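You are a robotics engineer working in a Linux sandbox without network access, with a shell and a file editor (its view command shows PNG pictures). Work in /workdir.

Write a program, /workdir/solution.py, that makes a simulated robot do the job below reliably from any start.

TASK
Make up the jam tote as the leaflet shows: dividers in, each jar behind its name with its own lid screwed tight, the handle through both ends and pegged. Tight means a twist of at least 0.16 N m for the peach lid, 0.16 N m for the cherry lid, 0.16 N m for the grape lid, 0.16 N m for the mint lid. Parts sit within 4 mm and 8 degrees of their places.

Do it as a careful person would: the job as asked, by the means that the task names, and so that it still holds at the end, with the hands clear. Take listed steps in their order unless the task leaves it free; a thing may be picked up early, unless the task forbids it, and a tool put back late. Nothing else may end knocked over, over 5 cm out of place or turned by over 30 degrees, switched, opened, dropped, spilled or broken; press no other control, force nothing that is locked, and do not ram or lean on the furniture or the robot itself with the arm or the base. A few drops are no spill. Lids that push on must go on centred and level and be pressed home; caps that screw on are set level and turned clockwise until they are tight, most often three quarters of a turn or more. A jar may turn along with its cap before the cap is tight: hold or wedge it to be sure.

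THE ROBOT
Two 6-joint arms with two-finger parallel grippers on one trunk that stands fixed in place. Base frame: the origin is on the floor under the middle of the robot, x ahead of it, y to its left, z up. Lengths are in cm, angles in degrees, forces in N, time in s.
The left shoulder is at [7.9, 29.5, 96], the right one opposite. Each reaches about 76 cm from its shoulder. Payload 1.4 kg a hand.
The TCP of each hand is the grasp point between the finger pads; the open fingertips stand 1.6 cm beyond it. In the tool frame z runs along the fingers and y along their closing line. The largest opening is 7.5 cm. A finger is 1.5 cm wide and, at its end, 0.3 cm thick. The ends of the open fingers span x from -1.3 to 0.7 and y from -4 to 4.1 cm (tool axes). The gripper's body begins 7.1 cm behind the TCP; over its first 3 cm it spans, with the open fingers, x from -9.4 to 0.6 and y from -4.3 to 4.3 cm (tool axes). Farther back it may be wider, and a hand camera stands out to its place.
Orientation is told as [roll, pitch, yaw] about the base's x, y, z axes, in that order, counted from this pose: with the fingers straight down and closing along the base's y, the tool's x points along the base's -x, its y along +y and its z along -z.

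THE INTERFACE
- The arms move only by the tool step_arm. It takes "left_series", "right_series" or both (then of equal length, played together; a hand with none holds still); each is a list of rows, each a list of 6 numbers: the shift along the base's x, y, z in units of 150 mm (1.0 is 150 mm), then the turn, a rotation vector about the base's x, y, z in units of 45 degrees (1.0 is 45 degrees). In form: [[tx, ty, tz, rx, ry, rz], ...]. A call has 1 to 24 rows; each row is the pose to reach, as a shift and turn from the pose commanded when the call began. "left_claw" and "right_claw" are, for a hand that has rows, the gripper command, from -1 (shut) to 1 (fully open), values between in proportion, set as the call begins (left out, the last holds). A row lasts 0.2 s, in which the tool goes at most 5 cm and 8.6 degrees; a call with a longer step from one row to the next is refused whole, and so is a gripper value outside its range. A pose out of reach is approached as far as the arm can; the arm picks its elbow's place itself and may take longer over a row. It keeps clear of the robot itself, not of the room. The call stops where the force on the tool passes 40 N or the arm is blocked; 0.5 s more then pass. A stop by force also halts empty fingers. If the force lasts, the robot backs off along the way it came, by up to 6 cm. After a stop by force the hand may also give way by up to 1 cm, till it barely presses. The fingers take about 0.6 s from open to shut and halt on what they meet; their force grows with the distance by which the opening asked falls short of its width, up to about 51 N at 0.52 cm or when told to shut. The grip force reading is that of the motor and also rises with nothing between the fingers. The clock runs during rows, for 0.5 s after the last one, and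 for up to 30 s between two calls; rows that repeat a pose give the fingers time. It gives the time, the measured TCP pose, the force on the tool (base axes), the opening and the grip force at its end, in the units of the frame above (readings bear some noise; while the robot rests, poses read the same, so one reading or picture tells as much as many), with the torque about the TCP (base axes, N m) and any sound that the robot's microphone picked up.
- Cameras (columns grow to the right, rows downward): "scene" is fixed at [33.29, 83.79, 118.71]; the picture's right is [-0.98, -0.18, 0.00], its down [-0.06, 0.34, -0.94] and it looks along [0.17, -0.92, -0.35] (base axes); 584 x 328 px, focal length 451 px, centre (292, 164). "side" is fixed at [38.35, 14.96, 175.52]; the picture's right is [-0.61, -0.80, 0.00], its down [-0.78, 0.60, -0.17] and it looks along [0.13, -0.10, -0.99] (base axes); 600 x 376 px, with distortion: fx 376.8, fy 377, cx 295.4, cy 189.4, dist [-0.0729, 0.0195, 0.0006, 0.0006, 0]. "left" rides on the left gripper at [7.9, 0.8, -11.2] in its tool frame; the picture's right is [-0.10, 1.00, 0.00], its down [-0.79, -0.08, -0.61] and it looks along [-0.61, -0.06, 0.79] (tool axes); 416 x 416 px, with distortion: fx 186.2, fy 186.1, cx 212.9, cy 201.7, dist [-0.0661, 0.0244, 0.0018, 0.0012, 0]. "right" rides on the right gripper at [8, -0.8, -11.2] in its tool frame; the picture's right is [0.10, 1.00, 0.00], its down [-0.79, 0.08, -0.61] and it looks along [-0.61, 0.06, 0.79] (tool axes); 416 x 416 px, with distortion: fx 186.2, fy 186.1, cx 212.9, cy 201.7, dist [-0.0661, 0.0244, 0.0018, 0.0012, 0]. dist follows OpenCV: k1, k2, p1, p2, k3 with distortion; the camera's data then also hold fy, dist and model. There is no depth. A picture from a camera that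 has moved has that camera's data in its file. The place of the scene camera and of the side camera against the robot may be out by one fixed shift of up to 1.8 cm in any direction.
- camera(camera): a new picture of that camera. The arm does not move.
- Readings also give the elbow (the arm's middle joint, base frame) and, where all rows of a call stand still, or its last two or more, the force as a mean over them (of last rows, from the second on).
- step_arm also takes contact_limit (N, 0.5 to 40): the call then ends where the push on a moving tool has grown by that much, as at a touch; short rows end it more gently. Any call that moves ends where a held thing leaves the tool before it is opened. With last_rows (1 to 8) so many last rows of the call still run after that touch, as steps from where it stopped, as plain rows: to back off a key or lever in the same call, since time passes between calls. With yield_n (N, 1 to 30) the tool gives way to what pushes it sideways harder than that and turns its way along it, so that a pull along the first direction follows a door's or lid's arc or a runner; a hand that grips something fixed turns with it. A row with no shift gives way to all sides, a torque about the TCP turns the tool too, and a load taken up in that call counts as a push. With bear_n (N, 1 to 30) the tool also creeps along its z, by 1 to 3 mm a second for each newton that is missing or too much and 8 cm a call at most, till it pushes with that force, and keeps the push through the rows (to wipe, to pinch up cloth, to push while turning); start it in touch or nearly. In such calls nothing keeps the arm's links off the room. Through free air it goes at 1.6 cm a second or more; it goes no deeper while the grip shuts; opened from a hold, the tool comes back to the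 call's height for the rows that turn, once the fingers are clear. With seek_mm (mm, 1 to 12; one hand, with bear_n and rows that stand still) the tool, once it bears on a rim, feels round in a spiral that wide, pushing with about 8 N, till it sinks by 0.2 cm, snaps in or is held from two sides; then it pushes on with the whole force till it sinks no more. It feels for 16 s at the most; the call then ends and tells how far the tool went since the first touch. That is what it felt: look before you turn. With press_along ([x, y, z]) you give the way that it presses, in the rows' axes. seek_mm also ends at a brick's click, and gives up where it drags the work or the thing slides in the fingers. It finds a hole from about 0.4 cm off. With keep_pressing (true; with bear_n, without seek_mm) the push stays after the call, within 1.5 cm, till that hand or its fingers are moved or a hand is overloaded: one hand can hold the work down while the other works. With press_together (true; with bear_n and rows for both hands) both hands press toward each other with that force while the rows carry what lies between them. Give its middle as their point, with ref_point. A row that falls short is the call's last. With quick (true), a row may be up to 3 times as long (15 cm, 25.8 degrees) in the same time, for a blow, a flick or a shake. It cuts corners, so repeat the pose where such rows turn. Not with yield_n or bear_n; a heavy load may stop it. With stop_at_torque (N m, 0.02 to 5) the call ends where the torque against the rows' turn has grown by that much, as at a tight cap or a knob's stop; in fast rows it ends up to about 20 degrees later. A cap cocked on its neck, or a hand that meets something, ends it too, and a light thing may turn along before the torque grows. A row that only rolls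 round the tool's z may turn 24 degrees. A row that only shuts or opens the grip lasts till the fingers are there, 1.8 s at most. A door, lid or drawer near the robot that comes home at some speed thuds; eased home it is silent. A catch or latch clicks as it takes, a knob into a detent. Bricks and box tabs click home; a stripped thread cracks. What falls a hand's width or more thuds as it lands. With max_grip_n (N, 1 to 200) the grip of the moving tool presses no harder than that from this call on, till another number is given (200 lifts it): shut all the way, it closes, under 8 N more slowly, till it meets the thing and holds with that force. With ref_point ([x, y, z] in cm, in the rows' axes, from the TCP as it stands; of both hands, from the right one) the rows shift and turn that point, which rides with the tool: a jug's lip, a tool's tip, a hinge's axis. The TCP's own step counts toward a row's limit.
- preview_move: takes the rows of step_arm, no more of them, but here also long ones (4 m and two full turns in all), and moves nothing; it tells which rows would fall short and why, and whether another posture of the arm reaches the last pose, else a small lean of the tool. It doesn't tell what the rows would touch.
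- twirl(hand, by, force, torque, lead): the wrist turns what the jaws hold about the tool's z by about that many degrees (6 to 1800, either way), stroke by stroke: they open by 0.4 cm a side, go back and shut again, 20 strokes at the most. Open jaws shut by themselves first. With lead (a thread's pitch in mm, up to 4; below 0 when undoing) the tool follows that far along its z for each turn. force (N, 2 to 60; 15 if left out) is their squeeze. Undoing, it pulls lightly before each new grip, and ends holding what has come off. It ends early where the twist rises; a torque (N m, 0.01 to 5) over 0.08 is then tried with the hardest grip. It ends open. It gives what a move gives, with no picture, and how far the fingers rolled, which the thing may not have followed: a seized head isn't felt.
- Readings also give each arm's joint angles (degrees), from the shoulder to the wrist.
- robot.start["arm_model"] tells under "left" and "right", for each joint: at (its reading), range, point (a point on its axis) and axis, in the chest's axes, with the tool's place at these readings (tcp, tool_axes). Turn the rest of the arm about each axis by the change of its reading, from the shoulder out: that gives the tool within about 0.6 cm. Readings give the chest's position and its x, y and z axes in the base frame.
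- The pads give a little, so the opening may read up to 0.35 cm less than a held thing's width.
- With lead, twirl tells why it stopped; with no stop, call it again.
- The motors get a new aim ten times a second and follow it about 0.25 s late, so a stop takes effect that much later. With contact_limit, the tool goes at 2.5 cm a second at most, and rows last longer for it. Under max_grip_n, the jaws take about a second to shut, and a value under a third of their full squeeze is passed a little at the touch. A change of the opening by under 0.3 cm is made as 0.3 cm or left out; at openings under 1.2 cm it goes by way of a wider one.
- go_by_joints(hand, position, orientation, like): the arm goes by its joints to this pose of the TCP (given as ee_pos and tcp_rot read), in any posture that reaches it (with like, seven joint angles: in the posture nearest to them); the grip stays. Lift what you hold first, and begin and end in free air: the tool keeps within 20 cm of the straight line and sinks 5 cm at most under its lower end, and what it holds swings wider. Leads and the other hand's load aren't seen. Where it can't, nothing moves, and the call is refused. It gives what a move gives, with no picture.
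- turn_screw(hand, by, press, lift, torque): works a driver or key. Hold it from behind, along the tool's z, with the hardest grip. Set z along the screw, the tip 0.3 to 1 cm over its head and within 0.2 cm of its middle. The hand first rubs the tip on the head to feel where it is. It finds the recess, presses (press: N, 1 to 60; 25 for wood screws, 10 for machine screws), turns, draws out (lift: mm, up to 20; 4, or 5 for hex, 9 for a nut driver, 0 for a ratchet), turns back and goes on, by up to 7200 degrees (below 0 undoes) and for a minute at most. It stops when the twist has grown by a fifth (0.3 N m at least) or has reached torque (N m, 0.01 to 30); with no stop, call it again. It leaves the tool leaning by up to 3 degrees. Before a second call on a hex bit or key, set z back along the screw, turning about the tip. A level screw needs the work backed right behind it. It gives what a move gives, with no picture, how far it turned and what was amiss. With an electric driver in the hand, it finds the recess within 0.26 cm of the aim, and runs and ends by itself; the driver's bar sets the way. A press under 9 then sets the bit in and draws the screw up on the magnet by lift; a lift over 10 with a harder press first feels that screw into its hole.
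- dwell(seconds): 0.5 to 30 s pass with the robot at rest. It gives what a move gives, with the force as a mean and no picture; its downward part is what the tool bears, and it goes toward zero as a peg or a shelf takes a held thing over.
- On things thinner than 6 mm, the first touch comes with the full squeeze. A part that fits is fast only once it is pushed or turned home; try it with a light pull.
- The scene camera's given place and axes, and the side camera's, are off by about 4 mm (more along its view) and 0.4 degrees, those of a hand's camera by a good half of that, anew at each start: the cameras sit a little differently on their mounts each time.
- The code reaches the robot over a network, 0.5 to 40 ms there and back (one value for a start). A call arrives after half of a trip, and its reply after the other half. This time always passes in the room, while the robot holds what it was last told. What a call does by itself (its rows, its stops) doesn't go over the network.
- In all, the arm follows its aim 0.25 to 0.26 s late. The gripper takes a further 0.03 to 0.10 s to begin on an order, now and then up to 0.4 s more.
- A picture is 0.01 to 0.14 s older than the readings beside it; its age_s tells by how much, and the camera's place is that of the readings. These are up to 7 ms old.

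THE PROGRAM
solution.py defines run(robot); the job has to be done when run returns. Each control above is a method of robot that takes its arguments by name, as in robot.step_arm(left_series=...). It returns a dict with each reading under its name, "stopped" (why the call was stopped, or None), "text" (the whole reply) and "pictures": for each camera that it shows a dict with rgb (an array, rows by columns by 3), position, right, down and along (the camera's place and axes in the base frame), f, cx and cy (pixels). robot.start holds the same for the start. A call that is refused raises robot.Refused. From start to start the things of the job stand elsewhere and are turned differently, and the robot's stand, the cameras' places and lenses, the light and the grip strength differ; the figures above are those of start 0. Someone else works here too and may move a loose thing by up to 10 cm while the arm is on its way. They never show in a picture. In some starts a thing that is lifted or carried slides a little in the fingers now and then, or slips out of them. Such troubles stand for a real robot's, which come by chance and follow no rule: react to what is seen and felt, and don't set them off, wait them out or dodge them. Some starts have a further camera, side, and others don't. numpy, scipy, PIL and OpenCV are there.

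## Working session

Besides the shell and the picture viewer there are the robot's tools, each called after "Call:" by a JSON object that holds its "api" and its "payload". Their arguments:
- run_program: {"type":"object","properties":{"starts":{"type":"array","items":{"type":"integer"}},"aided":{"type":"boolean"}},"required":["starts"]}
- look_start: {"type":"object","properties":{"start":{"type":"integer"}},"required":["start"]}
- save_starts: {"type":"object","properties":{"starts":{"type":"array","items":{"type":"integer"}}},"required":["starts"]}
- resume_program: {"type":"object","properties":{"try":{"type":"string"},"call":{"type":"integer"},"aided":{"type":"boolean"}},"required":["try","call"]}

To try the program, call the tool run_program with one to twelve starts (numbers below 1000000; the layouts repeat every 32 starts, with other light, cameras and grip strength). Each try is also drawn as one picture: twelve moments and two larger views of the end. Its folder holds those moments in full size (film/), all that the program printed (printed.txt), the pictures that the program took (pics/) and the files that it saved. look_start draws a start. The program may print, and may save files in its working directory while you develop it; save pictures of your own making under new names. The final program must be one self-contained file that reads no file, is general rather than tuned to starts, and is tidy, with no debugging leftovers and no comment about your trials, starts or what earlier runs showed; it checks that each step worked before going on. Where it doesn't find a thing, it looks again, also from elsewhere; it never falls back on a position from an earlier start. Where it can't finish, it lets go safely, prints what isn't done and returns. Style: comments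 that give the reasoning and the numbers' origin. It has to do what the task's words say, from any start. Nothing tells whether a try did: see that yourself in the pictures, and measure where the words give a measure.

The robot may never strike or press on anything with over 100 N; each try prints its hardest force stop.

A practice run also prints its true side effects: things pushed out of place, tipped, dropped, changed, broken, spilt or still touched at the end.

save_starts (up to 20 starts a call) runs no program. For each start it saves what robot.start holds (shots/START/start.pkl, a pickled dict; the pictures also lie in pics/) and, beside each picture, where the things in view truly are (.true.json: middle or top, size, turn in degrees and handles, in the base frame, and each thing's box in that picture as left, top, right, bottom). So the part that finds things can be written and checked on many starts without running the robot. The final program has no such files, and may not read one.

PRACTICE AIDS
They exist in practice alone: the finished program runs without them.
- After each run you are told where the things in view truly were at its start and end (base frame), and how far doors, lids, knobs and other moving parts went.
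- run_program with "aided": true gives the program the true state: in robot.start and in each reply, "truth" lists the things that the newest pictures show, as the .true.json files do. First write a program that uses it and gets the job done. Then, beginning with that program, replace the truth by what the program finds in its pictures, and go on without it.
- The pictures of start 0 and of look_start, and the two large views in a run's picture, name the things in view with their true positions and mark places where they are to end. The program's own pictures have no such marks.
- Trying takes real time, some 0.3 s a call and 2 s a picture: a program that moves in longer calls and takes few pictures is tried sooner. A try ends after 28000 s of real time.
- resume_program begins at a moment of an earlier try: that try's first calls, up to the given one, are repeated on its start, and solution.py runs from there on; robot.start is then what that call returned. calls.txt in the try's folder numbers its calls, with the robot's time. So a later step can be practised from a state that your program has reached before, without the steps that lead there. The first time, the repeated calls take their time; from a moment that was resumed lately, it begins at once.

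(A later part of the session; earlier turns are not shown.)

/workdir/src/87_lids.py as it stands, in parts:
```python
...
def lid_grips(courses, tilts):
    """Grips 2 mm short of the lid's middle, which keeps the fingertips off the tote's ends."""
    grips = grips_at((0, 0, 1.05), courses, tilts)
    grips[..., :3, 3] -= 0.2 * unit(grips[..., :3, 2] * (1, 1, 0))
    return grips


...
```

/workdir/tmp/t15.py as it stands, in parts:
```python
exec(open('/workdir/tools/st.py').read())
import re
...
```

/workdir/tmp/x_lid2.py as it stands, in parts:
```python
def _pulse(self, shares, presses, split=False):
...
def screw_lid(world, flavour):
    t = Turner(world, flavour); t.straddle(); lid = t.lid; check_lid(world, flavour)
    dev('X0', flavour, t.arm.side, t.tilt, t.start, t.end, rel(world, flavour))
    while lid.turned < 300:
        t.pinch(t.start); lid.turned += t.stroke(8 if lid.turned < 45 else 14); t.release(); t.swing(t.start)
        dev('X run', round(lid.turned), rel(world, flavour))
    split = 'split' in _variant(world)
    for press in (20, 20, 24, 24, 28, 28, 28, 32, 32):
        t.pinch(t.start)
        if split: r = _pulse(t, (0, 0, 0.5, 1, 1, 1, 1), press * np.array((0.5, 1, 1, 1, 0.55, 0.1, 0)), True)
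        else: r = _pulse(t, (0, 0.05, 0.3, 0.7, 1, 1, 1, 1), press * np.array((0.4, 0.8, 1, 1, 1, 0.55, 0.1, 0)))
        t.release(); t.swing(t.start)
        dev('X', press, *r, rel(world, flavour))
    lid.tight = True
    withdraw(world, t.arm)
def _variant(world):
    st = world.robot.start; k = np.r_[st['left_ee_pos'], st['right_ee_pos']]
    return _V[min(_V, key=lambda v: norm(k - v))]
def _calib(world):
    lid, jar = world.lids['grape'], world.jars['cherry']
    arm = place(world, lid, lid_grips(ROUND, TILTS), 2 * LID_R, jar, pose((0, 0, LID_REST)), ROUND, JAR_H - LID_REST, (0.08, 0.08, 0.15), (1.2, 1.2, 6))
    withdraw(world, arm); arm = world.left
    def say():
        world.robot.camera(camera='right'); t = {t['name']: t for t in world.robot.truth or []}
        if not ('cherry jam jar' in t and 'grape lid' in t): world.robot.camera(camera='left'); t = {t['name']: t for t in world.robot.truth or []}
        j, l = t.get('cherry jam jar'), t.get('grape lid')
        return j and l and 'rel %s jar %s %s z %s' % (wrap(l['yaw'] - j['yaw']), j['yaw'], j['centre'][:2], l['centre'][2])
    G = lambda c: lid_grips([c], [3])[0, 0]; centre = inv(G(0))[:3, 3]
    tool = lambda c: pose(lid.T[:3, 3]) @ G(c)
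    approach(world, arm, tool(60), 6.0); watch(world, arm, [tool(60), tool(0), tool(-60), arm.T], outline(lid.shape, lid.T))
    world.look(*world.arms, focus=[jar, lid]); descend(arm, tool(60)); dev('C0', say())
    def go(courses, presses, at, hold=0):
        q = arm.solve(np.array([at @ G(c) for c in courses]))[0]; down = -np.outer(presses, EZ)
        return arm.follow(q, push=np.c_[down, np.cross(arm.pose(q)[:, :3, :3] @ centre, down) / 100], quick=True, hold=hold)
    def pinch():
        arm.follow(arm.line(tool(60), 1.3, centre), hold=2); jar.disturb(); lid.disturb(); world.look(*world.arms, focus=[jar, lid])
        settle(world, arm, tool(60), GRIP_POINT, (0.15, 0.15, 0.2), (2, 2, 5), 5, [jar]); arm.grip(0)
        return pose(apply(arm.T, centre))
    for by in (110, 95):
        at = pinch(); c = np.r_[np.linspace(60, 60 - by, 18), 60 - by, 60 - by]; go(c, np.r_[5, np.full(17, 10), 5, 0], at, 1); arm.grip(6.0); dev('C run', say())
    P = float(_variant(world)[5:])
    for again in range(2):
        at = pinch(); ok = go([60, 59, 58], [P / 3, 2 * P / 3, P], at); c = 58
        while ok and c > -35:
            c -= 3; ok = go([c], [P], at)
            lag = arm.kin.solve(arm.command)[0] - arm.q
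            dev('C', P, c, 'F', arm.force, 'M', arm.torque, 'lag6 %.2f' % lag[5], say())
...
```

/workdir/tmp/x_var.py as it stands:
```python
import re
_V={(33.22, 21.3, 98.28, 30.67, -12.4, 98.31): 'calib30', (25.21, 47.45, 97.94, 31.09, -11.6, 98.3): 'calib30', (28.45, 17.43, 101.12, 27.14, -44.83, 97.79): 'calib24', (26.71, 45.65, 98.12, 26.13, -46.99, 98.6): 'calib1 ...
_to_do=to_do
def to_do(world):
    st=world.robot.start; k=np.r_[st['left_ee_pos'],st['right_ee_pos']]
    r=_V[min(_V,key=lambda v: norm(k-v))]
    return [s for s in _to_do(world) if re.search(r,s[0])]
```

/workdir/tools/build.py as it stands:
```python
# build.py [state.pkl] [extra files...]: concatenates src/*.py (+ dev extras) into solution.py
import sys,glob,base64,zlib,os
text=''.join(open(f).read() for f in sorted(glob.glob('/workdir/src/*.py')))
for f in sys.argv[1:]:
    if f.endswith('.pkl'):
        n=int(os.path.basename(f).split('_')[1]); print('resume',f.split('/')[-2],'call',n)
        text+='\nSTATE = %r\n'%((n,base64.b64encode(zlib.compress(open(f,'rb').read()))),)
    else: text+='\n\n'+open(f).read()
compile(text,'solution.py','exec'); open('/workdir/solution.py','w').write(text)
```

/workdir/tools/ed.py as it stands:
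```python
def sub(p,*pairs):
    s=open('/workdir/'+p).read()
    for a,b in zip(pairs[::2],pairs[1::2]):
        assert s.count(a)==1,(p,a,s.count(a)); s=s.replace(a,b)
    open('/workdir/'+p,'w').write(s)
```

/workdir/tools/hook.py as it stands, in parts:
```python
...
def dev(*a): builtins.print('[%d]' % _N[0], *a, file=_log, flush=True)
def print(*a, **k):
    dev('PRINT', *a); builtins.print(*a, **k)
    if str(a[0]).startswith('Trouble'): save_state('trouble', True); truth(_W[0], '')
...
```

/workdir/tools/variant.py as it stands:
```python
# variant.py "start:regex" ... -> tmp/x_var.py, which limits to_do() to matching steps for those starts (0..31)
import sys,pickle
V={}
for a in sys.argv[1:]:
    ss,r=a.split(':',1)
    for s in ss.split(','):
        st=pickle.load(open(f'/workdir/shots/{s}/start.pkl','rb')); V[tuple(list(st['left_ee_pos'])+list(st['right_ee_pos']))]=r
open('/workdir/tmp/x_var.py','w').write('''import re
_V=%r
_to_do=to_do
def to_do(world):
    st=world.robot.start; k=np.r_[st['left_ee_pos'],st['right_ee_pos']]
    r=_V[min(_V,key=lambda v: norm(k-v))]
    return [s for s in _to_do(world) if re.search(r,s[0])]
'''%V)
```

```bash
cd /workdir && cat > tools/x.py <<'E'
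import sys,re
run=sys.argv[1]
for s in sys.argv[2:]:
    print('==',s); tot=None; o=[]
    for l in open(f'/workdir/runs/{run}_start{s}/dev.txt'):
        if 'PRINT Trouble' in l: print(' '.join(o)); o=[]; print(l.strip()[:120])
        m=re.match(r'\[(\d+)\] (X0?) (.*?) ?REL (\S+) (\S+) \[(.*?), (.*?), .*?\] (\S+) \S+ \[\(\[(.*?), (.*?), .*?\], (.*?)\)',l)
        if not m: continue
        r=float(m[4])
        if tot is None: tot=0; last=r
        tot+=(last-r+60)%360-60; last=r
        if m[2]=='X0': print(m[3],'tote',m[9],m[10],m[11])
        elif m[3].startswith('run'): o.append('%s:%d'%(m[3][4:],tot)); tt=m[9],m[10],m[11]
        else:
            if o: print(' '.join(o),'tote',*tt); o=[]
            print('  ',re.sub(r' +',' ',m[3].replace('array','').replace('; the commanded','').replace('.,',','))[:100],'->',int(tot),'tote',m[9],m[10],m[11])
E
python3 tools/x.py 040 1 10 2 4 12 5 15 18
```

```text
== 1
mint left 55 -47.5 -70.0 tote 55.9 -4.0 -90.0
23:18 45:34 68:53 91:73 113:93 136:115 159:137 182:158 205:179 228:199 251:221 274:243 297:253 319:253 tote 55.9 -4.0 -90.0
   20 15 1.8 [] stopped in row 7 (left hand): the arm was blocked; the comma -> 259 tote 55.9 -4.0 -90.0
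   20 16 1.9 [] stopped in row 7 (left hand): the arm was blocked; the comma -> 258 tote 55.9 -4.0 -90.0
   24 9 1.8 [] stopped in row 7 (left hand): the arm was blocked; the comma -> 259 tote 55.9 -4.0 -90.0
   24 7 1.9 [] stopped in row 7 (left hand): the arm was blocked; the comma -> 258 tote 55.9 -4.0 -90.0
   28 7 2.0 [] stopped in row 8 (left hand): the arm was blocked; the comma -> 262 tote 55.9 -4.0 -90.0
   28 6 2.0 [] stopped in row 8 (left hand): the arm was blocked; the comma -> 262 tote 55.5 -3.7 -89.0
   28 8 1.6 [] stopped in row 6 (left hand): the arm was blocked; the comma -> 261 tote 55.2 -3.5 -88.0
   32 5 1.9 [] stopped in row 7 (left hand): the arm was blocked; the comma -> 263 tote 54.5 -3.0 -88.0

[306] PRINT Trouble (screw the mint lid tight): the tote was moved
mint left 50 -47.5 -72.5 tote 53.9 -3.0 -88.0
   20 17 1.9 [] stopped in row 7 (left hand): the arm was blocked; the comma -> 263 tote 53.9 -3.0 -88.0
   20 25 2.6 []  -> 263 tote 53.9 -3.0 -88.0
   24 9 1.7 [] stopped in row 6 (left hand): the arm was blocked; the comma -> 265 tote 53.9 -3.0 -88.0
   24 9 1.8 [] stopped in row 6 (left hand): the arm was blocked; the comma -> 264 tote 53.9 -3.0 -88.0
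   28 7 1.8 [] stopped in row 7 (left hand): the arm was blocked; the comma -> 264 tote 53.9 -3.0 -88.0
   28 6 1.8 [] stopped in row 7 (left hand): the arm was blocked; the comma -> 265 tote 53.9 -3.0 -88.0
   28 7 1.8 [] stopped in row 7 (left hand): the arm was blocked; the comma -> 264 tote 53.9 -3.0 -88.0
   32 6 2.0 [] stopped in row 7 (left hand): the arm was blocked; the comma -> 265 tote 53.5 -2.7 -88.0
   32 6 1.8 [] stopped in row 7 (left hand): the arm was blocked; the comma -> 265 tote 53.1 -2.3 -89.0
== 10
mint right 45 -50.0 -67.5 tote 55.9 -9.1 -90.0
18:11 35:23 52:36 70:53 88:68 106:85 123:101 141:118 159:134 177:150 194:166 212:182 229:197 247:214 265:230 283:245 300:256 tote 55.8 -9.1 -91.0
   20 18 2.5 []  -> 265 tote 55.8 -9.1 -91.0
   20 18 2.6 []  -> 266 tote 55.8 -9.1 -91.0
   24 18 2.5 []  -> 270 tote 55.8 -9.1 -91.0
   24 17 2.6 []  -> 270 tote 55.8 -9.2 -91.0
   28 11 1.9 [] stopped in row 7 (right hand): the arm was blocked; the comm -> 269 tote 55.8 -9.1 -91.0
   28 12 2.0 [] stopped in row 8 (right hand): the arm was blocked; the comm -> 269 tote 55.8 -9.2 -91.0
   28 13 1.9 [] stopped in row 8 (right hand): the arm was blocked; the comm -> 270 tote 55.8 -9.2 -91.0
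   32 6 1.7 [] stopped in row 6 (right hand): the arm was blocked; the comm -> 270 tote 55.8 -9.2 -91.0
   32 7 1.8 [] stopped in row 7 (right hand): the arm was blocked; the comm -> 269 tote 55.8 -9.2 -90.0
== 2
mint left 55 -50.0 -70.0 tote 55.8 -4.0 -90.0
20:18 40:35 61:52 81:71 101:90 121:110 142:129 162:149 183:168 203:188 223:207 244:226 264:245 285:257 305:257 tote 55.9 -4.0 -90.0
   20 14 2.0 [] stopped in row 7 (left hand): the arm was blocked; the comma -> 259 tote 55.9 -4.0 -90.0
   20 12 1.8 [] stopped in row 7 (left hand): the arm was blocked; the comma -> 263 tote 55.9 -4.0 -90.0
   24 7 1.8 [] stopped in row 7 (left hand): the arm was blocked; the comma -> 263 tote 55.9 -4.0 -90.0
   24 9 1.9 [] stopped in row 7 (left hand): the arm was blocked; the comma -> 263 tote 55.9 -4.0 -90.0
   28 4 2.0 [] stopped in row 8 (left hand): the arm was blocked; the comma -> 263 tote 55.6 -3.8 -90.0
   28 6 1.8 [] stopped in row 7 (left hand): the arm was blocked; the comma -> 263 tote 55.3 -3.6 -90.0
   28 5 1.8 [] stopped in row 7 (left hand): the arm was blocked; the comma -> 263 tote 55.0 -3.4 -90.0

[310] PRINT Trouble (screw the mint lid tight): the tote was moved
mint left 50 -50.0 -72.5 tote 54.3 -3.0 -89.0
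   20 15 2.0 [] stopped in row 7 (left hand): the arm was blocked; the comma -> 264 tote 54.3 -3.0 -89.0
   20 22 2.5 []  -> 263 tote 54.3 -3.0 -89.0
   24 8 1.7 [] stopped in row 6 (left hand): the arm was blocked; the comma -> 263 tote 54.3 -3.0 -89.0
   24 9 1.8 [] stopped in row 6 (left hand): the arm was blocked; the comma -> 263 tote 54.3 -3.0 -89.0
   28 5 1.8 [] stopped in row 7 (left hand): the arm was blocked; the comma -> 263 tote 54.3 -3.0 -89.0
   28 5 1.8 [] stopped in row 7 (left hand): the arm was blocked; the comma -> 263 tote 54.3 -3.0 -89.0
   28 7 1.6 [] stopped in row 6 (left hand): the arm was blocked; the comma -> 263 tote 54.3 -3.0 -89.0
   32 6 1.9 [] stopped in row 7 (left hand): the arm was blocked; the comma -> 264 tote 53.9 -2.8 -89.0
   32 6 1.7 [] stopped in row 7 (left hand): the arm was blocked; the comma -> 264 tote 53.5 -2.4 -88.0
== 4
mint left 55 -50.0 -70.0 tote 55.8 -3.3 -90.0
20:17 40:33 60:48 80:64 100:82 120:102 141:121 161:140 181:158 202:177 222:196 242:214 262:233 282:247 302:249 tote 55.9 -3.3 -90.0
   20 0 1.6 [] stopped in row 3 (left hand): the arm was blocked; the comma -> 250 tote 55.8 -3.3 -90.0
   20 0 1.6 [] stopped in row 3 (left hand): the arm was blocked; the comma -> 249 tote 55.8 -3.3 -90.0
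   24 0 1.9 [] stopped in row 5 (left hand): the arm was blocked; the comma -> 249 tote 55.8 -3.3 -90.0
   24 0 1.9 [] stopped in row 5 (left hand): the arm was blocked; the comma -> 249 tote 55.8 -3.3 -90.0
   28 0 1.8 [] stopped in row 5 (left hand): the arm was blocked; the comma -> 249 tote 55.2 -3.0 -90.0
   28 0 1.8 [] stopped in row 5 (left hand): the arm was blocked; the comma -> 249 tote 54.9 -2.7 -90.0
   28 0 1.8 [] stopped in row 5 (left hand): the arm was blocked; the comma -> 249 tote 54.7 -2.6 -91.0

[315] PRINT Trouble (screw the mint lid tight): the tote was moved
mint left 50 -50.0 -75.0 tote 53.8 -2.3 -90.0
   20 0 1.7 [] stopped in row 3 (left hand): the arm was blocked; the comma -> 249 tote 53.9 -2.4 -90.0
   20 0 1.6 [] stopped in row 3 (left hand): the arm was blocked; the comma -> 249 tote 53.8 -2.5 -90.0
   24 0 1.6 [] stopped in row 3 (left hand): the arm was blocked; the comma -> 249 tote 53.8 -2.6 -90.0
   24 0 1.6 [] stopped in row 3 (left hand): the arm was blocked; the comma -> 249 tote 53.8 -2.6 -91.0
   28 0 2.2 [] stopped in row 5 (left hand): the arm was blocked; the comma -> 250 tote 53.6 -2.5 -91.0
   28 1 1.9 [] stopped in row 5 (left hand): the arm was blocked; the comma -> 250 tote 53.4 -2.4 -91.0
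   28 0 2.0 [] stopped in row 5 (left hand): the arm was blocked; the comma -> 249 tote 53.4 -2.4 -91.0
   32 1 1.8 [] stopped in row 5 (left hand): the arm was blocked; the comma -> 249 tote 53.0 -2.1 -91.0
   32 0 1.7 [] stopped in row 5 (left hand): the arm was blocked; the comma -> 249 tote 52.5 -1.9 -91.0
== 12
mint right 45 -47.5 -65.0 tote 55.9 -9.0 -90.0
18:14 35:29 53:44 70:60 88:77 106:94 123:111 141:127 158:143 176:159 194:176 211:193 229:208 246:225 264:242 282:255 300:259 317:260 tote 55.9 -9.1 -90.0
   20 18 4.0 [([ 2, 2, 17.]), ([-1, -2, 21.])]  -> 267 tote 55.8 -9.1 -90.0
   20 18 3.9 [([ 3, 2, 17.]), ([-1, -2, 22.])]  -> 268 tote 55.8 -9.1 -91.0
   24 18 3.8 [([ 3, 2, 20.]), ([-3, -2, 25.])]  -> 270 tote 55.8 -9.1 -91.0
   24 18 3.9 [([ 3, 0, 20.]), ([-0, -2, 23.])]  -> 270 tote 55.8 -9.1 -91.0
   28 6 2.4 [([ 2, 1, 23.])] stopped in row 3 (right hand): the arm was blocked; the comm -> 269 tote 55.8 -9.2 -91.0
   28 2 2.2 [([-1, 0, 26.])] stopped in row 3 (right hand): the arm was blocked; the comm -> 270 tote 55.8 -9.2 -91.0
   28 9 2.4 [([ 3, 2, 23.])] stopped in row 3 (right hand): the arm was blocked; the comm -> 269 tote 55.8 -9.2 -91.0
   32 0 1.5 [] stopped in row 3 (right hand): the arm was blocked; the comm -> 270 tote 55.8 -9.2 -91.0
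   32 0 1.6 [] stopped in row 3 (right hand): the arm was blocked; the comm -> 269 tote 55.8 -9.2 -91.0
== 5
peach right 50 75.0 47.5 tote 55.9 -4.1 -90.0
28:15 56:36 84:61 112:87 139:112 167:139 195:164 223:189 251:214 279:240 306:255 tote 55.9 -4.1 -90.0
   20 28 2.6 []  -> 263 tote 55.9 -4.1 -90.0
   20 28 2.5 []  -> 262 tote 55.4 -4.2 -93.0
   24 28 2.5 []  -> 269 tote 55.4 -4.2 -93.0
   24 28 2.5 []  -> 270 tote 54.8 -4.4 -96.0
   28 28 2.5 []  -> 270 tote 54.7 -4.4 -96.0
   28 28 2.5 []  -> 270 tote 54.1 -4.5 -99.0
   28 28 2.5 []  -> 269 tote 54.1 -4.5 -99.0
   32 28 2.9 []  -> 270 tote 54.0 -4.5 -99.0
   32 28 2.9 []  -> 270 tote 53.3 -4.6 -103.0
== 15

[103] PRINT Trouble (put the peach jar behind its name): the peach jar slipped out
peach right 45 77.5 50.0 tote 55.9 -8.9 -89.0
28:17 55:40 83:64 111:89 139:115 166:141 194:168 221:194 249:219 277:245 305:257 tote 55.5 -9.1 -90.0
   20 0 1.7 [] stopped in row 3 (right hand): the arm was blocked; the comm -> 257 tote 55.5 -9.1 -90.0
   20 0 1.7 [] stopped in row 3 (right hand): the arm was blocked; the comm -> 257 tote 55.5 -9.1 -90.0
   24 0 1.7 [] stopped in row 3 (right hand): the arm was blocked; the comm -> 257 tote 55.5 -9.1 -90.0
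   24 0 1.7 [] stopped in row 3 (right hand): the arm was blocked; the comm -> 257 tote 55.5 -9.1 -90.0
   28 0 1.6 [] stopped in row 3 (right hand): the arm was blocked; the comm -> 257 tote 55.5 -9.1 -90.0
   28 0 1.7 [] stopped in row 3 (right hand): the arm was blocked; the comm -> 257 tote 55.5 -9.1 -90.0
   28 0 1.6 [] stopped in row 3 (right hand): the arm was blocked; the comm -> 257 tote 55.5 -9.1 -90.0
   32 0 1.7 [] stopped in row 3 (right hand): the arm was blocked; the comm -> 257 tote 55.5 -9.1 -90.0
   32 0 1.5 [] stopped in row 3 (right hand): the arm was blocked; the comm -> 257 tote 55.5 -9.1 -90.0
== 18
grape left 55 7.5 -62.5 tote 55.8 1.0 -90.0
70:52 141:119 211:187 281:248 351:263 tote 55.8 1.0 -90.0
   20 29 2.6 []  -> 263 tote 55.8 1.0 -90.0
   20 28 2.6 []  -> 263 tote 55.7 1.0 -90.0
   24 28 2.5 []  -> 267 tote 55.7 1.0 -90.0
   24 28 2.5 []  -> 266 tote 55.7 1.0 -90.0
   28 29 2.5 []  -> 270 tote 55.3 1.2 -92.0
   28 28 2.5 []  -> 269 tote 55.2 1.2 -92.0
   28 28 2.5 []  -> 269 tote 55.2 1.2 -92.0
   32 28 3.0 []  -> 269 tote 55.2 1.2 -92.0
   32 28 3.0 []  -> 269 tote 54.8 1.3 -94.0
```

```bash
cd /workdir
python3 - <<'E'
import sys; sys.path.insert(0,'/workdir/tools')
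from ed import sub
sub('/workdir/tmp/x_lid2.py',
'''    split = 'split' in _variant(world)
    for press in (20, 20, 24, 24, 28, 28, 28, 32, 32):
        t.pinch(t.start)
        if split: r = _pulse(t, (0, 0, 0.5, 1, 1, 1, 1), press * np.array((0.5, 1, 1, 1, 0.55, 0.1, 0)), True)
        else: r = _pulse(t, (0, 0.05, 0.3, 0.7, 1, 1, 1, 1), press * np.array((0.4, 0.8, 1, 1, 1, 0.55, 0.1, 0)))
''','''    v = _variant(world)[-2:]
    S, P = dict(V3=((0, 0.3, 0.9, 1), (0.58, 1, 1, 0.6)), V4=((0, 0.2, 0.6, 1, 1), (0.58, 1, 1, 1, 0.58)),
                V5=((0.08, 0.35, 0.7, 1, 1), (0.58, 1, 1, 1, 0.7)))[v]
    for press in (25, 25, 25, 25, 28, 28):
        t.pinch(t.start)
        r = _pulse(t, (*S, 1, 1, 1), press * np.array((*P, 0.3, 0.1, 0))); r = (v, *r)
''',
"world.lids['grape'], world.jars['cherry']","world.lids['grape'], world.jars['grape']",
"if not ('cherry jam jar' in t","if not ('grape jam jar' in t","t.get('cherry jam jar')","t.get('grape jam jar')",
"G = lambda c: lid_grips([c], [3])[0, 0]","G = lambda c: lid_grips([c + 25], [10])[0, 0]",
"for by in (110, 95):","for by in (90, 70, 60):")
E
python3 tools/variant.py "0:calib30" "13:calib22" "1,2:divider|mint|V3" "4,6:divider|mint|V4" "7,8:divider|mint|V5" "5:divider|jar|peach|V4" "11:divider|jar|peach|V3" "18:divider|jar|mint|V4" "10:divider|mint|V5" && python3 tools/build.py tools/hook.py tmp/x_var.py tmp/x_lid2.py; for s in 112 113 114 118 122; do grep -E "turner|stroke total [0-9]+ \+ [1-9]" runs/039_start$s/dev.txt | sed -E 's/.*(turner [a-z]+|\+ [0-9]+) .*\[\(\[([0-9.]+), ([-0-9.]+), [0-9.]+\], ([-0-9.]+).*/\1 \2 \3 \4;/' | head -17 | tr '\n' ' '; echo; done
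```

```text
turner peach 56.0 -4.0 -91.0; + 24 56.0 -4.0 -91.0; + 48 55.9 -4.0 -91.0; + 73 55.9 -4.0 -91.0; turner mint 56.0 -4.0 -90.0; turner mint 56.0 -4.0 -91.0; turner mint 55.9 -4.0 -91.0; turner mint 55.8 -3.8 -91.0; turner mint 55.9 -3.8 -92.0; turner mint 55.8 -3.8 -92.0; 
turner peach 55.9 -9.0 -90.0; + 24 55.9 -9.1 -90.0; + 48 55.9 -9.1 -90.0; + 72 55.9 -9.1 -90.0; turner mint 55.9 -9.1 -90.0; + 16 55.9 -9.1 -90.0; + 31 55.9 -9.1 -90.0; + 47 55.9 -9.1 -90.0; + 62 55.9 -9.1 -90.0; turner grape 55.9 -9.1 -90.0; turner grape 55.9 -9.1 -91.0; + 24 55.9 -9.1 -91.0; + 49 55.9 -9.1 -91.0; + 73 55.9 -9.1 -91.0; turner cherry 57.4 -15.4 -95.0; + 24 57.3 -15.4 -95.0; + 48 57.3 -15.4 -95.0; 
turner peach 55.8 0.9 -90.0; + 21 55.8 0.9 -90.0; + 41 55.8 0.9 -89.0; + 61 55.8 0.9 -89.0; turner mint 55.7 0.9 -90.0; turner mint 55.9 0.7 -89.0; turner mint 56.2 0.6 -89.0; turner mint 56.4 0.4 -88.0; turner mint 56.6 0.0 -88.0; turner mint 56.7 -0.1 -88.0; 
turner peach 55.7 6.1 -90.0; + 18 55.7 6.2 -90.0; + 36 55.6 6.2 -90.0; + 54 55.6 6.2 -90.0; + 71 55.6 6.2 -90.0; turner mint 55.6 6.2 -90.0; + 24 55.7 6.1 -90.0; + 24 55.7 6.1 -90.0; + 24 55.7 6.1 -90.0; + 24 55.7 6.1 -90.0; + 24 55.7 6.1 -90.0; + 24 55.7 6.1 -90.0; + 24 55.7 6.1 -90.0; + 24 55.7 6.1 -90.0; + 24 55.7 6.1 -90.0; + 24 55.7 6.1 -90.0; + 24 55.7 6.1 -90.0; 
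turner peach 55.9 6.0 -90.0; + 20 55.9 6.0 -90.0; + 41 55.9 6.0 -90.0; + 61 55.9 6.0 -90.0; turner mint 55.9 6.0 -90.0; + 24 55.9 6.0 -90.0; + 48 55.9 6.0 -90.0; + 72 55.9 6.0 -90.0; turner grape 55.9 6.0 -90.0; + 24 55.9 6.0 -90.0; + 48 55.9 6.0 -90.0; + 72 55.9 6.0 -90.0; turner cherry 55.9 6.0 -90.0; + 24 55.9 6.0 -90.0; + 47 55.9 6.0 -90.0; + 71 55.9 6.0 -90.0; Traceback (most recent call last):
  File "<stdin>", line 3, in <module>
  File "/workdir/tools/ed.py", line 2, in sub
    s=open('/workdir/'+p).read()
      ~~~~^^^^^^^^^^^^^^^
FileNotFoundError: [Errno 2] No such file or directory: '/workdir//workdir/tmp/x_lid2.py'
```

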